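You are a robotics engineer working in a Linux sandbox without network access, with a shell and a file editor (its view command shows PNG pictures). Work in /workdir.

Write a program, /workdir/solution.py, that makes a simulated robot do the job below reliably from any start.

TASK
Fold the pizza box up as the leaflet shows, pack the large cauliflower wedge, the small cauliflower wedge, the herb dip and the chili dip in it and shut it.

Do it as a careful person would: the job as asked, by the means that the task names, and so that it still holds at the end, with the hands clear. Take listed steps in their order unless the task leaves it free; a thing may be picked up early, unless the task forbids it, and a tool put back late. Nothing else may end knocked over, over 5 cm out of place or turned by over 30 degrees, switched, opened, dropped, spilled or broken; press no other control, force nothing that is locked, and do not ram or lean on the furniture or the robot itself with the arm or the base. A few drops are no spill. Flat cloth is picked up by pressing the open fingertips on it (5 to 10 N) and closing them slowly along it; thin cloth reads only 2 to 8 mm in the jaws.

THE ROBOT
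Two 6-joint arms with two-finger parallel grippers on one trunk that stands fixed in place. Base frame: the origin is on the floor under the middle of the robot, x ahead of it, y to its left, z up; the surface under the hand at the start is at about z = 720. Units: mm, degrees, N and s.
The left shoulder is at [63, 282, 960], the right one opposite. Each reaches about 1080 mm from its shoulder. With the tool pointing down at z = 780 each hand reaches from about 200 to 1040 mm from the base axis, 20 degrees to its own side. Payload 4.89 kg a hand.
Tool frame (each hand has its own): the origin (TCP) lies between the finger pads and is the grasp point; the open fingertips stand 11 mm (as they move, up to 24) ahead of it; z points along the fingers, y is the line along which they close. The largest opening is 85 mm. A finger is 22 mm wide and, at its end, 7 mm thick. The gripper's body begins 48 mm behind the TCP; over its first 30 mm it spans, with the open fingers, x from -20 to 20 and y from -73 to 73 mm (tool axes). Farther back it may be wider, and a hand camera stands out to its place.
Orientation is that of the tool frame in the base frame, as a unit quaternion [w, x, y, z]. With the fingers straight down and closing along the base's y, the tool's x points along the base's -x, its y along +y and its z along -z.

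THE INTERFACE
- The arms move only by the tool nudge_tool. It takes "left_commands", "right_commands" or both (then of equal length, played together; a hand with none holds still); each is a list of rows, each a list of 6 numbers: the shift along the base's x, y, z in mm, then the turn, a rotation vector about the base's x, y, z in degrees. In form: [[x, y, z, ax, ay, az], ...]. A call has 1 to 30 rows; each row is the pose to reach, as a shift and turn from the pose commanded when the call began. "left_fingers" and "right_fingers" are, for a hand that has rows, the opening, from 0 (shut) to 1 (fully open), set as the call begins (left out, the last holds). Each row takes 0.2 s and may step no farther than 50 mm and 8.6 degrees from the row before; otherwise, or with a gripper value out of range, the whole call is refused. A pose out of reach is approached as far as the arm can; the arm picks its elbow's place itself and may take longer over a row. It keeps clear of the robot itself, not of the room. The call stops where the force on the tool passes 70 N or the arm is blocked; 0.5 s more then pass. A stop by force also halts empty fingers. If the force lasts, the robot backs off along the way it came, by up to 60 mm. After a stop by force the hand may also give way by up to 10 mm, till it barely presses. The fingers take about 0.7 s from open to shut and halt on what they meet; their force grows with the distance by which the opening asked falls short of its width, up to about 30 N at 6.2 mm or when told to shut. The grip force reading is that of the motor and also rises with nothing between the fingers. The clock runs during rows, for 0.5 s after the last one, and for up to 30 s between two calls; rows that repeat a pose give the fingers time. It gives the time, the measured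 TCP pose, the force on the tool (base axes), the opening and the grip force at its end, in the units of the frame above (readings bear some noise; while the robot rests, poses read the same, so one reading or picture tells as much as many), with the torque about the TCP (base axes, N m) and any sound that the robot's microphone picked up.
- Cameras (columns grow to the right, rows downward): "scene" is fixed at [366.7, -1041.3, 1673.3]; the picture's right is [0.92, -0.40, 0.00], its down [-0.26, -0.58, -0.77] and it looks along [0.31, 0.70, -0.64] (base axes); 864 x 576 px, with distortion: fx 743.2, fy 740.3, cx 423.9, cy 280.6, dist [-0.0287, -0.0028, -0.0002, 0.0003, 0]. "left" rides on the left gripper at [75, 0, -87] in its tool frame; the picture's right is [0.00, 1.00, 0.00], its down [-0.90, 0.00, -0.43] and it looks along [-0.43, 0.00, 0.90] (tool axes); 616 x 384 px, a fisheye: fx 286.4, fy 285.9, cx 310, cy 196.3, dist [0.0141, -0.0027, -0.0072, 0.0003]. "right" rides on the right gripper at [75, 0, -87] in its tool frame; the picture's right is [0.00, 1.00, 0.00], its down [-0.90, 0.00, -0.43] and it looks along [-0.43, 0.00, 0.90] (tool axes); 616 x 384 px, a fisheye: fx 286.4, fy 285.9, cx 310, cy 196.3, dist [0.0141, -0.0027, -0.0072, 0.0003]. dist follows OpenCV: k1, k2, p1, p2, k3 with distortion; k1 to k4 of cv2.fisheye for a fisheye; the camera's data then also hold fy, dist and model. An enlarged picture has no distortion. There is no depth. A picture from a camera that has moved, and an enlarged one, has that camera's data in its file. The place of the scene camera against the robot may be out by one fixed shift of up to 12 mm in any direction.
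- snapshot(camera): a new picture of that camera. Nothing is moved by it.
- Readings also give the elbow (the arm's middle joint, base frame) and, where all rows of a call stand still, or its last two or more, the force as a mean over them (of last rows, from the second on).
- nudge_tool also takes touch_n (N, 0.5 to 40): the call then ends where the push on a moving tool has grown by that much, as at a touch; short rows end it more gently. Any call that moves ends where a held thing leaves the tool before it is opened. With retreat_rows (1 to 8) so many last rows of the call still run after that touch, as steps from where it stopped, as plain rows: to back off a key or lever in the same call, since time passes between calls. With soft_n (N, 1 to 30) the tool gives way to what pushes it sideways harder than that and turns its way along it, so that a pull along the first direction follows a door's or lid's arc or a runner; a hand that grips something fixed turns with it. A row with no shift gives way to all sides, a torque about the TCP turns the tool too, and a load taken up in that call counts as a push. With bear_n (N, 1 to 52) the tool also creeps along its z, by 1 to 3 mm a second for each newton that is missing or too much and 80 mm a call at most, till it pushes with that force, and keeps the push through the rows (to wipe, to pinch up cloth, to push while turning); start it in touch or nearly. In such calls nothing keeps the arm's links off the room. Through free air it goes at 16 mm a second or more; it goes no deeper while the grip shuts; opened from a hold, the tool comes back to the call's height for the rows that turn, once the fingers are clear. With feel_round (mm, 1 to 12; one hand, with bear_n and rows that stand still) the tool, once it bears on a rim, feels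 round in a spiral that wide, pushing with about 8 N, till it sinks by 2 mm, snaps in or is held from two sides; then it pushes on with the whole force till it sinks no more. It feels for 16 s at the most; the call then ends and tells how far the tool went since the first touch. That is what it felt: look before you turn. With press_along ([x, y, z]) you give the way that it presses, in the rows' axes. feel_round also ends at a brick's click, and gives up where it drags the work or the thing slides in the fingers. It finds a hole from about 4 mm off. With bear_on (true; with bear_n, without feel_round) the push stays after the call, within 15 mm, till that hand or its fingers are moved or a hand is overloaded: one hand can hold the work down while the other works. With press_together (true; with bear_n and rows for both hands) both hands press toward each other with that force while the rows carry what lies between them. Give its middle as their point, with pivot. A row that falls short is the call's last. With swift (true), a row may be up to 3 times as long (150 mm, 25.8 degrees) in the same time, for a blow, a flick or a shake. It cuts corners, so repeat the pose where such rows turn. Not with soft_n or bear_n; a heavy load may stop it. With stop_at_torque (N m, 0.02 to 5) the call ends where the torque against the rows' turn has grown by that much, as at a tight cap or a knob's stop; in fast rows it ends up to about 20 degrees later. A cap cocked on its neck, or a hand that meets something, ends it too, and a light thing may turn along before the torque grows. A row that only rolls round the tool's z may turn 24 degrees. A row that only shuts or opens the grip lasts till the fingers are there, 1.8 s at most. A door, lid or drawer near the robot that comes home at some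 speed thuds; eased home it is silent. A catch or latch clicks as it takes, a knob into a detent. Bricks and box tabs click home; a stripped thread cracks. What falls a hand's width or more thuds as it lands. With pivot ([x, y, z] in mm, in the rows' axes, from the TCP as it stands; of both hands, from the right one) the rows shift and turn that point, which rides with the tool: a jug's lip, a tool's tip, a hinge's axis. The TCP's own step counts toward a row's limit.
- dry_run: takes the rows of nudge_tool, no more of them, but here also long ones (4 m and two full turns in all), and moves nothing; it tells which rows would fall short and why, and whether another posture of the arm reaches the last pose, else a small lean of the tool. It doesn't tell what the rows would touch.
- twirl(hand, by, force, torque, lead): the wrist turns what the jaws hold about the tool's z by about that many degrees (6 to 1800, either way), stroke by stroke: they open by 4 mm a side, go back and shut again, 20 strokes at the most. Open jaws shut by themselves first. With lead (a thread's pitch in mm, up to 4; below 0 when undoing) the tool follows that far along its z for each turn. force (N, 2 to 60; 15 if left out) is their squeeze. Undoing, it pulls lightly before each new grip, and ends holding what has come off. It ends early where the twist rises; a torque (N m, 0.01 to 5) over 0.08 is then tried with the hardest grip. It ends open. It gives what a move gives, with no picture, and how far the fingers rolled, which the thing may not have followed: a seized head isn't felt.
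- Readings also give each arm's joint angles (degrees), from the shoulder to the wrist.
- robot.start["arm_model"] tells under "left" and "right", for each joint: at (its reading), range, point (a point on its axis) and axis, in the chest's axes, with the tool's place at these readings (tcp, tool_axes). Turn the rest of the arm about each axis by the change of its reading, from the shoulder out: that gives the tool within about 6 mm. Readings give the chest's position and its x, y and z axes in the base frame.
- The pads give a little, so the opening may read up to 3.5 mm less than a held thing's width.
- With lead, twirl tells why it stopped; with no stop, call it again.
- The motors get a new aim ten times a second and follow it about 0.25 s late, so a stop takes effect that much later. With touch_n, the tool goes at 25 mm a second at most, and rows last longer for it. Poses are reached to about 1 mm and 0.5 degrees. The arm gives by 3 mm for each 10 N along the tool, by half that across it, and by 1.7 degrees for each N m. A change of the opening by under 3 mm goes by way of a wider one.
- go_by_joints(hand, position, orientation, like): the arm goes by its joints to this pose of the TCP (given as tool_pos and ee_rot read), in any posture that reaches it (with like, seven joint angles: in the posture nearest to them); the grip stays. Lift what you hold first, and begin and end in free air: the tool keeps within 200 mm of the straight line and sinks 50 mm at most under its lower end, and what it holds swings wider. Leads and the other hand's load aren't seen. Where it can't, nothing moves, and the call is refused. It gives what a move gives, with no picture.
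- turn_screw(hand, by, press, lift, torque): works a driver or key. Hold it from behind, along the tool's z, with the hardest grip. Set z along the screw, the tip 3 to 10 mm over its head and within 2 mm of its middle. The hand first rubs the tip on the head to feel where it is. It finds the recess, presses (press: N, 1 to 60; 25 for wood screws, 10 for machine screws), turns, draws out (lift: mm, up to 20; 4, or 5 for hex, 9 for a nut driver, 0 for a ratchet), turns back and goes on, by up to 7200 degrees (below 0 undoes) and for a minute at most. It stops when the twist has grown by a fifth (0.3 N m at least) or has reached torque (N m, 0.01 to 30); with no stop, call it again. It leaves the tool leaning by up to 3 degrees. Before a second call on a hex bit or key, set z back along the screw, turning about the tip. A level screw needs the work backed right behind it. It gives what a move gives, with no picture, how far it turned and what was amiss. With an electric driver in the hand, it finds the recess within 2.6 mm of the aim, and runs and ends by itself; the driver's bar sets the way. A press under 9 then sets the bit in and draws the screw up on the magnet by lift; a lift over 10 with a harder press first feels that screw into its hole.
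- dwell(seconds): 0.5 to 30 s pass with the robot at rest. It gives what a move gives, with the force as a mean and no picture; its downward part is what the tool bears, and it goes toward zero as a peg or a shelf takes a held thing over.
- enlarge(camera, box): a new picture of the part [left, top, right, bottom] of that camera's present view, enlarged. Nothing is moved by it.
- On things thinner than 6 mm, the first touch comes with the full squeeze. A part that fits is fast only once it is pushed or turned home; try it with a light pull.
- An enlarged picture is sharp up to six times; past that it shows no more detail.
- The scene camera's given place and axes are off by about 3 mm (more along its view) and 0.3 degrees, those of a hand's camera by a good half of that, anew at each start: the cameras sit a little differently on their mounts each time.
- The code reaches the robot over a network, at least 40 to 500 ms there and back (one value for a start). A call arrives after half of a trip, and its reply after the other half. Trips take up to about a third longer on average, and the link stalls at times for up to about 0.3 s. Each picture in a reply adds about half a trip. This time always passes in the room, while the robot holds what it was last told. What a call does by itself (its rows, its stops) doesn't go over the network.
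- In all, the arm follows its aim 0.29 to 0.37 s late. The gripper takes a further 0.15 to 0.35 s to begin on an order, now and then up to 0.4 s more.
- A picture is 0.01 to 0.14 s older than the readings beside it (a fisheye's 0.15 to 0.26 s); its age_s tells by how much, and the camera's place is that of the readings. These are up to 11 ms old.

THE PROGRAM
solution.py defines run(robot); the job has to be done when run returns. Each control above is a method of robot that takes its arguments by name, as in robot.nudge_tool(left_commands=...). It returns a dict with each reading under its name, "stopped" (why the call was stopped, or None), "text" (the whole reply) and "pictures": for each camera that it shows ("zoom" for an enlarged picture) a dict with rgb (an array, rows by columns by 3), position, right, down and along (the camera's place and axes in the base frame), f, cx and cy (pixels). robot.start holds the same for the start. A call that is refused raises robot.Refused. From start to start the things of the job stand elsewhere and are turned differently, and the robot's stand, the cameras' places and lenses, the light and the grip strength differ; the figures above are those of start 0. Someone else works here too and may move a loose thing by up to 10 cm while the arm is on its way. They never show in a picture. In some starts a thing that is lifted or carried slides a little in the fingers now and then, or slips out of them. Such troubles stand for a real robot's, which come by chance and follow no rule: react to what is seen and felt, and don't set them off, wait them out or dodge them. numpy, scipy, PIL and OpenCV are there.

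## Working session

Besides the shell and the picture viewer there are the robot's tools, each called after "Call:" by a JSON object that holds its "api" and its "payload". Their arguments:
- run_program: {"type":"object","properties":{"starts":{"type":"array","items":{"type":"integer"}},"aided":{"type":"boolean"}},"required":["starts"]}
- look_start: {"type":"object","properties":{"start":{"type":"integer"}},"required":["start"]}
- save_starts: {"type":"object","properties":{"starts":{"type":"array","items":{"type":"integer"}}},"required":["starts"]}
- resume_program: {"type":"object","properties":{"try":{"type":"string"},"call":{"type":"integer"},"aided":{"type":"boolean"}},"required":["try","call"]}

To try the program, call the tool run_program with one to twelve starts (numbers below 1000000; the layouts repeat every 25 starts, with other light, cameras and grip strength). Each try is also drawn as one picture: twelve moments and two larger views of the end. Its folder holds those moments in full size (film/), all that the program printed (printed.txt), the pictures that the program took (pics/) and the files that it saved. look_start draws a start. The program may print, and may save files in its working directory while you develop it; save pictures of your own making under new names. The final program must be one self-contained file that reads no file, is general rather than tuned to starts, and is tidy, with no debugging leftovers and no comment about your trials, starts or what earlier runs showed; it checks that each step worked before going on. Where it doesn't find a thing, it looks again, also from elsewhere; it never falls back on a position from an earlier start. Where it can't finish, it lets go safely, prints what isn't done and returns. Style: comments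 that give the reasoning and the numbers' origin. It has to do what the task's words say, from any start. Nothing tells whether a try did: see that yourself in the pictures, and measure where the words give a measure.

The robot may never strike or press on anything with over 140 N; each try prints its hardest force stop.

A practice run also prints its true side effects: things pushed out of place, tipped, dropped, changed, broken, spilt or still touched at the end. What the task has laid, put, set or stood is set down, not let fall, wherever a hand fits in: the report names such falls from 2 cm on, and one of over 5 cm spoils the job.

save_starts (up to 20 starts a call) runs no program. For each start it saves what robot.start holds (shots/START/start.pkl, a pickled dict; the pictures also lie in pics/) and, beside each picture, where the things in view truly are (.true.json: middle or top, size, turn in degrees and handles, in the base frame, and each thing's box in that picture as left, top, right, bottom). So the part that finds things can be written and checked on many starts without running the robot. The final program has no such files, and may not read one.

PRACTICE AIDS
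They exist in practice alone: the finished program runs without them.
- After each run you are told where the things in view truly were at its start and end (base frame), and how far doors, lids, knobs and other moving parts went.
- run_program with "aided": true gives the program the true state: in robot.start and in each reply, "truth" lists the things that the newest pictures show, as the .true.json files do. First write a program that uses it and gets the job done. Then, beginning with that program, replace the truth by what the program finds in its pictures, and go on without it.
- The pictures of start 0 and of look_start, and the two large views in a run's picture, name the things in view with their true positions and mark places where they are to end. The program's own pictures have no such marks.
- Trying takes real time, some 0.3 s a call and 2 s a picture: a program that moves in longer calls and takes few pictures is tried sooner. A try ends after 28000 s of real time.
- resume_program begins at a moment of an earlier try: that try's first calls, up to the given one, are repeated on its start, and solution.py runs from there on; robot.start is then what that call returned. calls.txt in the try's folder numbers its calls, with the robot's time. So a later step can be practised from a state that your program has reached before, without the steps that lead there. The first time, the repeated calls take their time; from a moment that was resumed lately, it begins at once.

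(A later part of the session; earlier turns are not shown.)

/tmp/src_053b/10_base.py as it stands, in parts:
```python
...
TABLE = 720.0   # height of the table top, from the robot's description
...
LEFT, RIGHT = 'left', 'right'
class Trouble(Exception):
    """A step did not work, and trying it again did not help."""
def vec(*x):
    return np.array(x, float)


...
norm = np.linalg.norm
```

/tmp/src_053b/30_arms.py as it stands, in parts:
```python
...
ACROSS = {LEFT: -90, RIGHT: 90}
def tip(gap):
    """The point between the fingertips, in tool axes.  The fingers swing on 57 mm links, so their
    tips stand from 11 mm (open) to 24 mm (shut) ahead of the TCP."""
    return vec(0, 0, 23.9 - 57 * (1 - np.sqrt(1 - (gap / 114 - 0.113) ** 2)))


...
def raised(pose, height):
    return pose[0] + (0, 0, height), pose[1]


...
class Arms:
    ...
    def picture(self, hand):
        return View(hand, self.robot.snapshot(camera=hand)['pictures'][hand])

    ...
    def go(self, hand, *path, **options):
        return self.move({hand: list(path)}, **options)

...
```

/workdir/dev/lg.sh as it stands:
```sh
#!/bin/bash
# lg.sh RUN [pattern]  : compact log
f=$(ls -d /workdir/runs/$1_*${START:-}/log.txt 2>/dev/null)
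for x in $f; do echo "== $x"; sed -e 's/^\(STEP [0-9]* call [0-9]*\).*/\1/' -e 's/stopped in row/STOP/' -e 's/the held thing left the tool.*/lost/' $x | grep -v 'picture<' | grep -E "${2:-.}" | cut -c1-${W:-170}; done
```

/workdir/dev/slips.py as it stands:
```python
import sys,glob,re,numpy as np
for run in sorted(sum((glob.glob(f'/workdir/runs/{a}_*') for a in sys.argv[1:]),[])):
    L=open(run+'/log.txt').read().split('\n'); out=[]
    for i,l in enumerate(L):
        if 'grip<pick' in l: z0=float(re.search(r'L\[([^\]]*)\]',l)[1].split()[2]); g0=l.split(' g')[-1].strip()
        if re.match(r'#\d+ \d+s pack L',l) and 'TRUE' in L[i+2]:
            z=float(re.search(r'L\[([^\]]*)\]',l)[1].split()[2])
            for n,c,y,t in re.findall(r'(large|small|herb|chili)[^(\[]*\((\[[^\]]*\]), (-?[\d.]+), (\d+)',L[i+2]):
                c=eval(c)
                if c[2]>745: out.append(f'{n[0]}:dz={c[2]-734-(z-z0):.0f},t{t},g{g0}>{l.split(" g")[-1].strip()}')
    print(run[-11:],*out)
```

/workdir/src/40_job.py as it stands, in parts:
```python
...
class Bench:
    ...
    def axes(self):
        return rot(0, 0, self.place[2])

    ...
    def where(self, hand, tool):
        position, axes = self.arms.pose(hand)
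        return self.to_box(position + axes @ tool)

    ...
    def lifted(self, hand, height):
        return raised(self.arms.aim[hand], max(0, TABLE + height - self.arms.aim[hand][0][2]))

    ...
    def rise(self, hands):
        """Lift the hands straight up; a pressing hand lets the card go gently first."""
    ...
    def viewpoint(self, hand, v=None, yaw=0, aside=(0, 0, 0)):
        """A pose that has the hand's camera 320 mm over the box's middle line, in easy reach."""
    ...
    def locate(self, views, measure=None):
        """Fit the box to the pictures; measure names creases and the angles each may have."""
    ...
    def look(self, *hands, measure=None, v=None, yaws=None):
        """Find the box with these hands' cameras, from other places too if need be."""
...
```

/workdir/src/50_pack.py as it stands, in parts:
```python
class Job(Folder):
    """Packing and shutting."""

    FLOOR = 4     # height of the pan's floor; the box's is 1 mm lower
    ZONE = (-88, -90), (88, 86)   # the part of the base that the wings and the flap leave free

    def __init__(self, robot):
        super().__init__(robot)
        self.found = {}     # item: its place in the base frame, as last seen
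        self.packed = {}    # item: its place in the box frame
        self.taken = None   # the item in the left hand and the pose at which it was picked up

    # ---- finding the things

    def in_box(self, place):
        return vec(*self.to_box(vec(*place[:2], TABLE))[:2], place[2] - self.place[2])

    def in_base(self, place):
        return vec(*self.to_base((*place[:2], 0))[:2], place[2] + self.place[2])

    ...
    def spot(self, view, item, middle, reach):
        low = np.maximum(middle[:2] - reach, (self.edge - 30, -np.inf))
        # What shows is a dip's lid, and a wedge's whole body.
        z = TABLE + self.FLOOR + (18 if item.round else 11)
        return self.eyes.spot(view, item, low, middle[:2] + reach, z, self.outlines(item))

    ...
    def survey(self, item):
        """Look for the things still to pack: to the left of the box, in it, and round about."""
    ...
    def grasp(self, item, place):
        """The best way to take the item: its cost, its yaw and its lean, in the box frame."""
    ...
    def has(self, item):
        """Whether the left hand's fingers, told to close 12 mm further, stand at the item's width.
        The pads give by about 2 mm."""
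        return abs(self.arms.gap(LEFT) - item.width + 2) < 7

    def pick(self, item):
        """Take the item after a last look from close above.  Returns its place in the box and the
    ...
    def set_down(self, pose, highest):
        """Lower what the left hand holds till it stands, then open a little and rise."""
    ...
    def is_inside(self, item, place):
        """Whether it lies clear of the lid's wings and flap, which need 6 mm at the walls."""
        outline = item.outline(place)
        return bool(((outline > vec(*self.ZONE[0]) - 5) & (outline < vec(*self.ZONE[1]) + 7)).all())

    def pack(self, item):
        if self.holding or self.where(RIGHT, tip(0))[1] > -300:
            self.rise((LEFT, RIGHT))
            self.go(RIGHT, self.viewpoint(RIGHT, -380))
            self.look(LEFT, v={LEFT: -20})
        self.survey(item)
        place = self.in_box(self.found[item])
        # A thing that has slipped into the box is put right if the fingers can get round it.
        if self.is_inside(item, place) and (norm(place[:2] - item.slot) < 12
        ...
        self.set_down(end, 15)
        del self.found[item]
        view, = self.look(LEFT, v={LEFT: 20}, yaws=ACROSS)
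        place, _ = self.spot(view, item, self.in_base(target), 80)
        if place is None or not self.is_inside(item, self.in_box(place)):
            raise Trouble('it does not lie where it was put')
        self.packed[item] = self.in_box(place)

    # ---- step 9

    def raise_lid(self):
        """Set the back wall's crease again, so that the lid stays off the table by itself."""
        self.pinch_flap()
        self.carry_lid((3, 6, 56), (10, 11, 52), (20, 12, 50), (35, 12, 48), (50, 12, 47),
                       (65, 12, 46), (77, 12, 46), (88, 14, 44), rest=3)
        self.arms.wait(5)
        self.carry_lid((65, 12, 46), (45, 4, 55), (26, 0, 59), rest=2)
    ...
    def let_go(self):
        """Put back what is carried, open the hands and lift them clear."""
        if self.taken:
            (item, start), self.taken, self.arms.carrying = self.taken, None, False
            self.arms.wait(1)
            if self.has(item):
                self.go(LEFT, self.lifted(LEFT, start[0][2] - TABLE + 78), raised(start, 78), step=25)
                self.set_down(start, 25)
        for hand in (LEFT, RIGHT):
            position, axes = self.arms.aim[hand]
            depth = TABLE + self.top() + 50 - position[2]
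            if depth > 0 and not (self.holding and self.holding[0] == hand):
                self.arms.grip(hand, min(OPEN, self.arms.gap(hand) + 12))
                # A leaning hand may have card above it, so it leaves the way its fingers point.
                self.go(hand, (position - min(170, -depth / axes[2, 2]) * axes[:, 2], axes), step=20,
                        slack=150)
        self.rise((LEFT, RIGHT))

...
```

```bash
cd /workdir && W=200 dev/lg.sh 059 | grep -vE "grip<|wait<|rise<|set_down" | cut -c1-190 | head -230 | grep -E "TRUE|SEEN|SPOT|STEP|pack L|pick" | grep -v "TRUE.*| $" | cut -c1-170 | head -150
```

```text
STEP 6 call 236
#241 606s look<pack L[51.2 -29.2 226. ] e[-3.8 -9.2 -9. ] F[0.1 0.4 0.7] g85.3 TEXT left hand out of reach, approached as far as the arm can: row 12 (row 12: joint 3 at i
      TRUE box [707.0, -127.0, 721.0] -1 tilt 0 | FW=89.5 IW=85.6 LBE=86.6 LFE=89.6 LLW=95.7 LS=89.7 LF=63.7 RBE=86.7 RS=89.6 WT=93.6 large c([821.0, 223.0, 734.0], -95.0
      SEEN  [ 706.5 -126.3   -1.5] [244 301] flap=56 wing-=101 wing+=92
#243 610s g<survey<pack L[130. 411.8 253.6] e[0. 1.8 3.6] F[-0.1 0.1 0.4] g85.3 
      TRUE box [707.0, -127.0, 721.0] -1 tilt 0 | Ld=1.5 RLW=94.7 small s([816.0, 223.0, 725.0], -95.0, 0)
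      SPOT large c [820.5 220.4 264.5] 0.62
      SPOT small c [909.6 214.5  84.5] 0.76
      SPOT herb di [729.5 270.7   0. ] 0.84
      SPOT chili d [721.8 187.4   0. ] 0.79
      SPOT chili d [721.8 187.4   0. ] 0.79
      SPOT herb di [729.5 270.7   0. ] 0.84
      SPOT small c [909.6 214.5  84.5] 0.76
      SPOT large c [822.5 224.2 264.5] 0.62
#245 614s g<over<pick L[105.3 337.3 118.2] e[-0.4 -0.1 0.1] F[-0.6 0.5 0.8] g85.3 
      TRUE box [707.0, -127.0, 721.0] -1 tilt 0 | RFE=89.6
      SPOT large c [822.5 222.2 265.5] 0.86
#248 618s g<pick<pack L[105.2 334.5 53.1] e[-0.9 -0.8 -1. ] F[0.4 0.8 0.5] g68.3 
      SPOT large c [822.5 221.2 265.5] 0.84
#251 622s g<pick<pack L[104.7 335.3 27.2] e[-1.4 -0.1 -0.9] F[0.2 0.2 0.2] g68.3 
#253 627s g<pack L[9.9 223.9 67.7] e[-1.2 -0.5 -0.5] F[0.3 0.3 -0.1] g51.8 
#259 640s g<survey<pack L[131. 409.1 250.6] e[1. -0.9 0.6] F[-0.8 0.2 -0.1] g85.4 
      TRUE box [707.0, -127.0, 721.0] -1 tilt 0 |  large c([725.0, 117.0, 743.0], -92.0, 15) chili d([723.0, 189.0, 734.0], -94.0, 0)
      SPOT large c [723.7 117.7 274.5] 0.70
      SPOT small c [909.6 214.5  84.5] 0.74
      SPOT herb di [729.5 270.7   0. ] 0.85
      SPOT chili d [723.7 189.4   0. ] 0.77
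      SPOT chili d [723.7 189.4   0. ] 0.83
      SPOT herb di [729.5 270.7   0. ] 0.85
      SPOT small c [909.6 214.5  84.5] 0.74
      SPOT large c [723.7 117.7 274.5] 0.70
#261 644s g<over<pick L[13.7 228.1 116.7] e[1.2 -0.3 -1.4] F[0.2 -0.6 -0.4] g85.4 
      SPOT large c [725.7 116.7 267. ] 0.91
#264 648s g<pick<pack L[12. 227.8 54.5] e[-0.5 0.5 0.4] F[0.  0. -0.7] g68.0 
      SPOT large c [725.7 114.7 268.5] 0.90
#267 652s g<pick<pack L[12.7 226.8 28.8] e[0.2 -0.6 0.7] F[0.3 0.9 -0.1] g68.0 
#269 658s g<pack L[-35.7 11. 104.5] e[0.3 1. -1.7] F[0.8 0. -0.5] g52.5 
      TRUE box [707.0, -127.0, 721.0] -1 tilt 0 |  large c([671.0, -98.0, 818.0], -91.0, 14)
      SEEN  [ 706.2 -126.1   -0.5] [265 268] flap=63 wing-=97 wing+=96
#275 669s look<pack L[-0.3 21.1 233.5] e[-0.3 1.1 -1.5] F[0.7 0.3 0.5] g84.9 
      TRUE box [707.0, -127.0, 721.0] -1 tilt 0 |  large c([671.0, -95.0, 733.0], -91.0, 0)
      SEEN  [ 707.  -125.4   -0.9] [338 342] flap=25 wing-=98 wing+=97
      SPOT large c [670.4 -96.9 268.5] 0.89
STEP 7 call 276
#277 674s g<survey<pack L[129.1 409.6 252.1] e[-0.9 -0.4 2.1] F[0.3 0.7 -0.3] g84.9 
      SPOT small c [910.1 216.2  81.5] 0.77
      SPOT herb di [728.8 272.1   0. ] 0.83
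      SPOT chili d [723.1 187.3   0. ] 0.82
#279 676s g<over<pick L[200.2 356.7 121.2] e[0.5 -0.3 1.2] F[-0.1 -0.9 0.7] g84.9 
      SPOT small c [909.1 216.2  83. ] 0.76
#282 680s g<pick<pack L[198.9 357.9 56.6] e[0.6 0.8 0.6] F[-0.2 -0.1 -0.3] g56.3 
      SPOT small c [909.1 215.2  84.5] 0.77
#285 684s g<pick<pack L[198.7 357.3 28.9] e[0.3 0.2 -1.1] F[-1.4 0.7 -0.1] g56.3 
#287 692s g<pack L[36.3 106. 106.2] e[-1.7 -0.8 -0. ] F[-0.8 -0.8 0. ] g40.4 
#294 706s g<survey<pack L[128.6 410.6 249. ] e[-1.4 0.6 -1. ] F[-0.1 -0.6 -0.5] g85.2 
      TRUE box [707.0, -127.0, 721.0] -1 tilt 0 |  small c([749.0, -48.0, 764.0], 86.0, 59)
      SPOT small c None 0.00
      SPOT herb di [728.8 272.1   0. ] 0.82
      SPOT chili d [723.1 187.3   0. ] 0.83
#296 710s g<survey<pack L[2.6 21. 249. ] e[2.6 1. -1. ] F[-1.5 -0.7 0.5] g85.2 
      SPOT small c [763.6 -38.6 218.5] 0.62
      SPOT herb di None 0.00
      SPOT chili d None 0.00
#298 715s g<over<pick L[45.4 79.7 119.9] e[-0.2 0.1 -0.1] F[0.1 -1.3 0.3] g85.2 
      SPOT small c [753.6 -32.6 271.5] 0.60
#301 722s g<pick<pack L[47.9 80.6 55.4] e[2.2 -0.2 -0.6] F[0.5 0.6 -0.5] g56.3 
      TRUE box [707.0, -127.0, 721.0] -1 tilt 0 |  small c([749.0, -48.0, 764.0], 86.0, 58)
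      SPOT small c [756.6 -73.6 181.5] 0.63
#307 732s g<survey<pack L[130.8 412.4 251.8] e[0.8 2.4 1.8] F[-0.4 0.1 -1. ] g85.4 
      SPOT small c None 0.00
      SPOT herb di [728.8 270.2   0. ] 0.83
      SPOT chili d [723.1 187.3   0. ] 0.83
#309 736s g<survey<pack L[-0.  21.5 248.8] e[-0.  1.5 -1.2] F[-0.5 1.1 0.2] g85.4 
      SPOT small c [750.2 -52.1  51.5] 0.64
      SPOT herb di None 0.00
      SPOT chili d None 0.00
#311 739s g<over<pick L[49.  84.3 118.6] e[-0.8 0.3 -1.4] F[-0.5 0.8 -1.1] g85.4 
      SPOT small c [742.2 -56.1 173. ] 0.71
#314 747s g<pick<pack L[21.1 70.7 59. ] e[-0.5 -0.5 3. ] F[0.9 1.2 4.4] g62.5 
      TRUE box [704.0, -147.0, 721.0] -1 tilt 0 | FW=90.2 large c([668.0, -114.0, 733.0], -91.0, 0) small c([752.0, -99.0, 733.0], 84.0, 0)
      SPOT small c [749.2 -77.1 354.5] 0.47
#319 757s g<survey<pack L[129.5 410.2 251.4] e[-0.5 0.2 1.4] F[0.5 1. 0.4] g84.8 
      TRUE box [705.0, -144.0, 721.0] -1 tilt 0 |  large c([669.0, -111.0, 733.0], -91.0, 0) small c([752.0, -95.0, 733.0], 84.0, 0)
      SPOT small c None 0.00
      SPOT herb di [728.8 272.1   0. ] 0.84
      SPOT chili d [723.1 187.3   0. ] 0.82
#321 761s g<survey<pack L[-2.9 18.1 248.5] e[-2.9 -1.9 -1.5] F[-0.1 -0.5 0.3] g84.8 
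      TRUE box [705.0, -144.0, 721.0] -1 tilt 0 | FW=89.5
      SPOT small c [751.9 -97.3  83. ] 0.84
      SPOT herb di None 0.00
      SPOT chili d None 0.00
STEP 8 call 322
#323 765s g<survey<pack L[131. 408. 249.3] e[1. -2. -0.7] F[0.2 -0.1 0.3] g84.8 
      SPOT herb di [728.8 272.1   0. ] 0.84
      SPOT chili d [721.1 187.3   0. ] 0.82
#325 768s g<over<pick L[15.8 398.8 122.5] e[-0.1 1. -0.9] F[-0.6 0.3 -0.1] g84.8 
      SPOT herb di [730.8 269.1   0. ] 0.59
#328 772s g<pick<pack L[18.5 394.9 58.8] e[0.6 0.1 -0.6] F[0.2 -0.9 0.4] g66.0 
      SPOT herb di [730.8 268.1   0. ] 0.64
#331 775s g<pick<pack L[18.7 394.9 34.3] e[0.8 0.1 0.9] F[-0.  0.1 -0.6] g66.0 
#333 781s g<pack L[-36.8 185.1 75.4] e[-0.8 0.1 0.4] F[-0.1 0.2 -0.2] g51.8 
#340 795s g<survey<pack L[130.7 411.9 248.8] e[0.7 1.9 -1.2] F[0.1 -0.5 0.6] g85.3 
      TRUE box [705.0, -144.0, 721.0] -1 tilt 0 |  chili d([723.0, 189.0, 734.0], -95.0, 0)
      SPOT herb di None 0.00
      SPOT chili d [723.1 187.3   0. ] 0.84
#342 799s g<survey<pack L[-0.8 19. 249.1] e[-0.8 -1. -0.9] F[0.4 -0.1 0.7] g85.3 
      TRUE box [705.0, -144.0, 721.0] -1 tilt 0 |  herb di([669.0, 64.0, 730.0], -96.0, 0)
      SPOT herb di None 0.00
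      SPOT chili d None 0.00
#344 803s g<survey<pack L[180.5 480.9 251.2] e[0.5 0.9 1.2] F[-0.5 0.5 -0.8] g85.3 
      SPOT herb di None 0.00
      SPOT chili d [710.2 201.8   0. ] 0.32
#346 806s g<survey<pack L[40.9 270. 251.7] e[0.9 -0.  1.7] F[0.5 -0.9 0.5] g85.3 
      SPOT herb di [669.6  65.4   0. ] 0.49
      SPOT chili d [724.  188.2   0. ] 0.85
#348 809s g<over<pick L[-40.3 189.6 125.2] e[-0. -0.6 1.8] F[1. -0.4 -1.1] g85.3 
      SPOT herb di [669.6  63.4   0. ] 0.59
#351 813s g<pick<pack L[-40.3 187.6 60. ] e[-0.1 -0.6 0.6] F[-0.2 0.5 -0.2] g66.5 
      SPOT herb di [669.6  63.4   0. ] 0.84
#354 817s g<pick<pack L[-39.4 186.8 33.7] e[0.8 -1.4 0.3] F[-0.  0.3 -0.3] g66.5 
#356 823s g<pack L[-36.1 -59.6 111.8] e[-0.1 0.4 1. ] F[0.3 0.1 0.2] g51.7 
      TRUE box [705.0, -144.0, 721.0] -1 tilt 0 |  herb di([670.0, -183.0, 809.0], -97.0, 0)
      SEEN  [ 704.1 -142.    -0.7] [253 253] flap=63 wing-=97 wing+=97
#364 840s g<survey<pack L[130.8 411.1 253.3] e[0.8 1.1 3.3] F[0.7 0.1 -0.3] g85.3 
      TRUE box [705.0, -144.0, 721.0] -1 tilt 0 |  herb di([670.0, 64.0, 731.0], -97.0, 0)
      SPOT herb di None 0.00
      SPOT chili d [722.4 187.8   0. ] 0.82
#366 844s g<survey<pack L[-0.5 20.9 250.1] e[-0.5 0.9 0.1] F[-0.5 -0.  0. ] g85.3 
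      SPOT herb di None 0.00
      SPOT chili d None 0.00
#368 847s g<survey<pack L[177.7 480.1 250.9] e[-2.3 0.1 0.9] F[-0.2 -0.3 -0.2] g85.3 
      SPOT herb di None 0.00
      SPOT chili d [719.9 193.8   0. ] 0.51
#370 850s g<survey<pack L[40.4 269.1 249.6] e[0.4 -0.9 -0.4] F[0.2 -0.3 0.6] g85.3 
      SPOT herb di [671.   65.8   0. ] 0.42
      SPOT chili d [723.4 188.1   0. ] 0.82
#372 853s g<over<pick L[-35.6 207.8 121.8] e[0.  0.4 -1.6] F[-0.4 0.2 -0.4] g85.3 
      SPOT herb di [671.   63.8   0. ] 0.54
#375 857s g<pick<pack L[-36.5 205.3 59.1] e[-0.9 -0.1 -0.3] F[0.6 0.2 0.5] g66.4 
      SPOT herb di [670.   63.8   0. ] 0.85
#378 861s g<pick<pack L[-35.6 204.5 33.5] e[0.1 -0.9 0.1] F[-0.  0.4 0.4] g66.4 
#380 868s g<pack L[-37.6 -59.3 110.5] e[-1.6 0.7 -0.1] F[0.1 0.4 -0.3] g51.7 
      TRUE box [705.0, -144.0, 721.0] -1 tilt 0 |  herb di([666.0, -200.0, 808.0], -97.0, 0)
      SEEN  [ 704.  -142.    -0.6] [244 247] flap=63 wing-=96 wing+=98
#386 879s look<pack L[0.8 19.6 235.8] e[0.8 -0.4 0.8] F[1.6 -0.8 0.1] g85.1 
      TRUE box [705.0, -144.0, 721.0] -1 tilt 0 |  herb di([667.0, -201.0, 733.0], -96.0, 0)
      SEEN  [ 705.5 -141.4   -1.3] [324 339] flap=33 wing-=97 wing+=96
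      SPOT herb di [ 667.1 -201.6    0. ] 0.90
STEP 9 call 387
#388 883s g<survey<pack L[129.3 410.3 249.5] e[-0.7 0.3 -0.5] F[-0.1 -0.8 0.1] g85.1 
```

View /workdir/runs/059_start30/film.png

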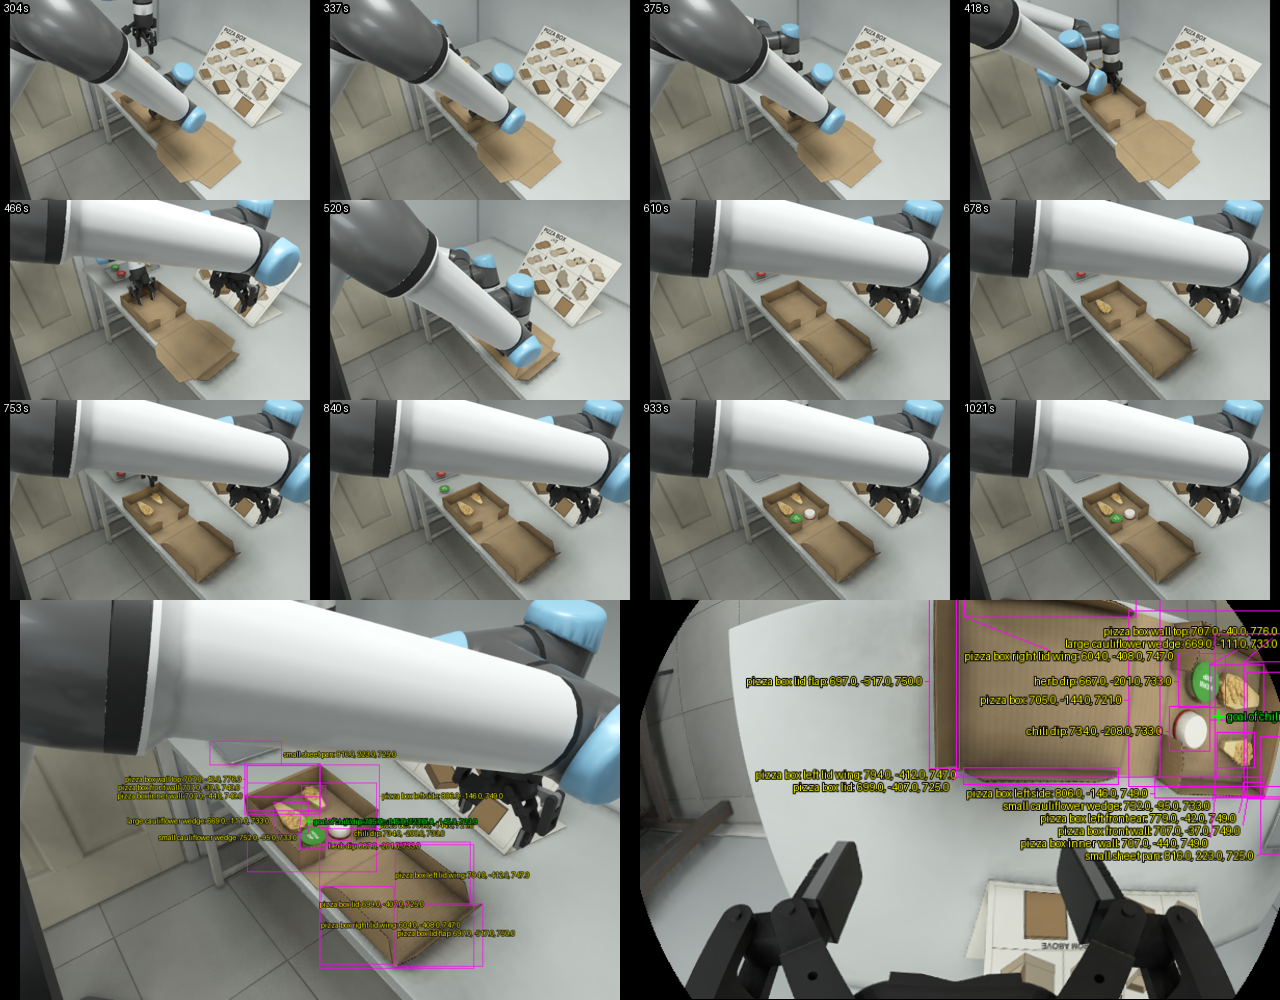

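```bash
cd /workdir && python3 - <<'E'
p='src/50_pack.py'; s=open(p).read()
old=s[s.index("    def pack(self, item):"):s.index("    # ---- step 9")]
new='''    def carry(self, item, target, end):
        """Take the item to its place.  It travels low, so that it would not fall far, and rises
        only to pass the front wall, which is 58 mm high."""
        start = self.arms.aim[LEFT]
        path = [raised(start, 12)]
        if self.in_box(self.found[item])[1] > 200:
            before = end[0] + self.axes() @ vec(0, 185 - target[1], 0), end[1]
            path += [raised(start, 40), raised(before, 42)]
        self.go(LEFT, *path, step=25, turn=6, rest=1)
        place = self.place
        if self.locate([self.arms.picture(RIGHT)]) and norm(self.place - place) > 8:
            raise Trouble('the box has been moved')
        self.place = place
        self.go(LEFT, self.lifted(LEFT, end[0][2] - TABLE + self.PASS), raised(end, self.PASS),
                step=25, turn=6, rest=1)
        if not self.has(item):
            raise Trouble('it slipped out of the fingers')

    def look_in(self):
        """Find the box from straight above, where the left camera sees all of its base."""
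        return self.look(LEFT, v={LEFT: 20}, yaws=ACROSS)[0]

    def pack(self, item):
        if self.holding or self.where(RIGHT, tip(0))[1] > -300:
            self.rise((LEFT, RIGHT))
            self.go(RIGHT, self.viewpoint(RIGHT, -380))
        self.look_in()
        self.survey(item)
        place = self.in_box(self.found[item])
        # A thing that has slipped into the box is put right if the fingers can get round it.
        if self.is_inside(item, place) and (norm(place[:2] - item.slot) < 12
                                            or self.grasp(item, self.found[item])[0] > 30):
            self.packed[item] = place
            return
        target, end = self.pick(item)
        self.carry(item, target, end)
        # It may have slid down in the fingers by up to 14 mm; another thing's top is 20 mm up.
        self.set_down(end, 15)
        del self.found[item]
        place, _ = self.spot(self.look_in(), item, self.in_base(target), 80)
        if place is None or not self.is_inside(item, self.in_box(place)):
            raise Trouble('it does not lie where it was put')
        self.packed[item] = self.in_box(place)

'''
s=s.replace(old,new)
s=s.replace("""    FLOOR = 4     # height of the pan's floor; the box's is 1 mm lower
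""","""    FLOOR = 4     # height of the pan's floor; the box's is 1 mm lower
    PASS = 80     # lift that takes a thing over a wall, with 25 mm to spare for a drooping stem
""")
s=s.replace("""                self.go(LEFT, self.lifted(LEFT, start[0][2] - TABLE + 78), raised(start, 78), step=25)
""","""                self.go(LEFT, self.lifted(LEFT, start[0][2] - TABLE + self.PASS),
                        raised(start, self.PASS), step=25)
""")
open(p,'w').write(s)
E
awk 'length>100{print FILENAME":"FNR": "length}' src/*.py; python3 -m pyflakes --version; python3 -m pycodestyle --version; python3 dev/slips.py 050 052 053 2>&1 | tail -40
```

```text
src/30_arms.py:98: 102
src/30_arms.py:120: 102
src/40_job.py:6: 103
src/40_job.py:115: 111
src/40_job.py:129: 103
src/40_job.py:130: 106
src/40_job.py:163: 104
src/40_job.py:165: 104
src/40_job.py:196: 107
src/40_job.py:239: 105
src/40_job.py:256: 103
src/40_job.py:285: 104
src/40_job.py:311: 101
src/40_job.py:415: 101
src/40_job.py:421: 103
src/50_pack.py:86: 104
src/50_pack.py:93: 103
src/50_pack.py:94: 103
src/50_pack.py:135: 104
src/50_pack.py:143: 102
src/50_pack.py:250: 104
src/50_pack.py:329: 101
src/50_pack.py:341: 101
/050_start0 l:dz=-0,t0,g51.7>51.7 s:dz=-1,t14,g42.4>42.4 h:dz=-4,t0,g51.5>50.6 c:dz=0,t0,g51.4>51.4
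/050_start1 l:dz=-1,t0,g51.5>51.5 s:dz=-0,t0,g40.2>40.2 h:dz=0,t0,g51.2>51.2 c:dz=0,t0,g51.5>51.5
/050_start2 l:dz=-0,t0,g51.2>51.2 s:dz=-0,t0,g39.9>39.9 h:dz=0,t1,g51.2>50.8 c:dz=1,t0,g51.2>51.2
/050_start3 l:dz=-0,t0,g51.8>51.8 s:dz=0,t0,g40.2>40.2 h:dz=1,t0,g51.8>51.8 c:dz=1,t0,g51.7>51.7
052_start10 l:dz=-0,t0,g51.6>51.6 s:dz=-0,t0,g40.1>40.1 h:dz=0,t0,g51.7>51.7 c:dz=1,t0,g51.7>51.7
052_start11 l:dz=-0,t0,g51.6>51.6 s:dz=-1,t2,g40.0>40.0 h:dz=0,t0,g51.6>51.6 c:dz=0,t0,g51.4>51.4
/052_start3 l:dz=-0,t0,g51.6>51.6 s:dz=-0,t0,g40.7>40.7 h:dz=1,t0,g51.6>51.6 c:dz=1,t0,g51.5>51.5
/052_start4 l:dz=-1,t0,g51.9>51.9 s:dz=-0,t1,g40.3>40.3 h:dz=0,t0,g51.3>51.3 c:dz=0,t1,g51.5>51.5
/052_start5 l:dz=0,t0,g51.7>51.7 s:dz=-0,t0,g40.1>40.1 h:dz=1,t0,g51.6>51.6 c:dz=0,t1,g51.4>51.4
/052_start6 l:dz=0,t0,g51.5>51.5 s:dz=-0,t0,g40.2>40.2 h:dz=0,t1,g51.2>51.2 c:dz=0,t0,g51.5>51.5
/052_start7
/052_start9 l:dz=-0,t0,g51.6>51.6 s:dz=-0,t0,g40.2>40.2 h:dz=0,t0,g51.7>51.7 c:dz=1,t0,g51.4>51.4
053_start25 l:dz=-0,t0,g51.3>51.3 s:dz=-1,t14,g41.9>41.9 h:dz=1,t0,g51.3>51.3 c:dz=0,t0,g51.8>51.8
053_start26 l:dz=-0,t0,g51.5>51.5 s:dz=-0,t0,g40.1>40.1 h:dz=1,t0,g51.0>51.0 c:dz=1,t0,g51.1>51.1
053_start27 l:dz=-0,t0,g51.7>51.7 s:dz=-0,t0,g40.5>40.5 h:dz=1,t1,g51.2>51.2 c:dz=0,t0,g51.7>51.7
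053_start28 l:dz=-0,t0,g52.1>52.1 s:dz=0,t0,g40.2>40.2 h:dz=1,t0,g51.7>51.7 c:dz=0,t0,g51.5>51.5
053_start29 l:dz=-2,t3,g51.6>51.6 s:dz=-1,t0,g40.1>40.1 h:dz=0,t0,g51.4>51.4 c:dz=0,t1,g51.5>51.5
053_start30 l:dz=-1,t0,g52.0>52.0 s:dz=-0,t1,g40.3>40.3 h:dz=1,t0,g51.6>51.6 c:dz=0,t1,g51.8>51.8
/053_start7 l:dz=-2,t1,g51.6>51.6 s:dz=0,t2,g40.4>40.4 h:dz=1,t0,g51.4>51.4 c:dz=0,t0,g51.2>51.2
/053_start8 l:dz=-3,t6,g51.1>51.1 s:dz=-0,t0,g40.0>40.0 h:dz=0,t0,g51.6>51.6 c:dz=1,t0,g52.1>52.1
python3.13: No module named pyflakes
python3.13: No module named pycodestyle
```

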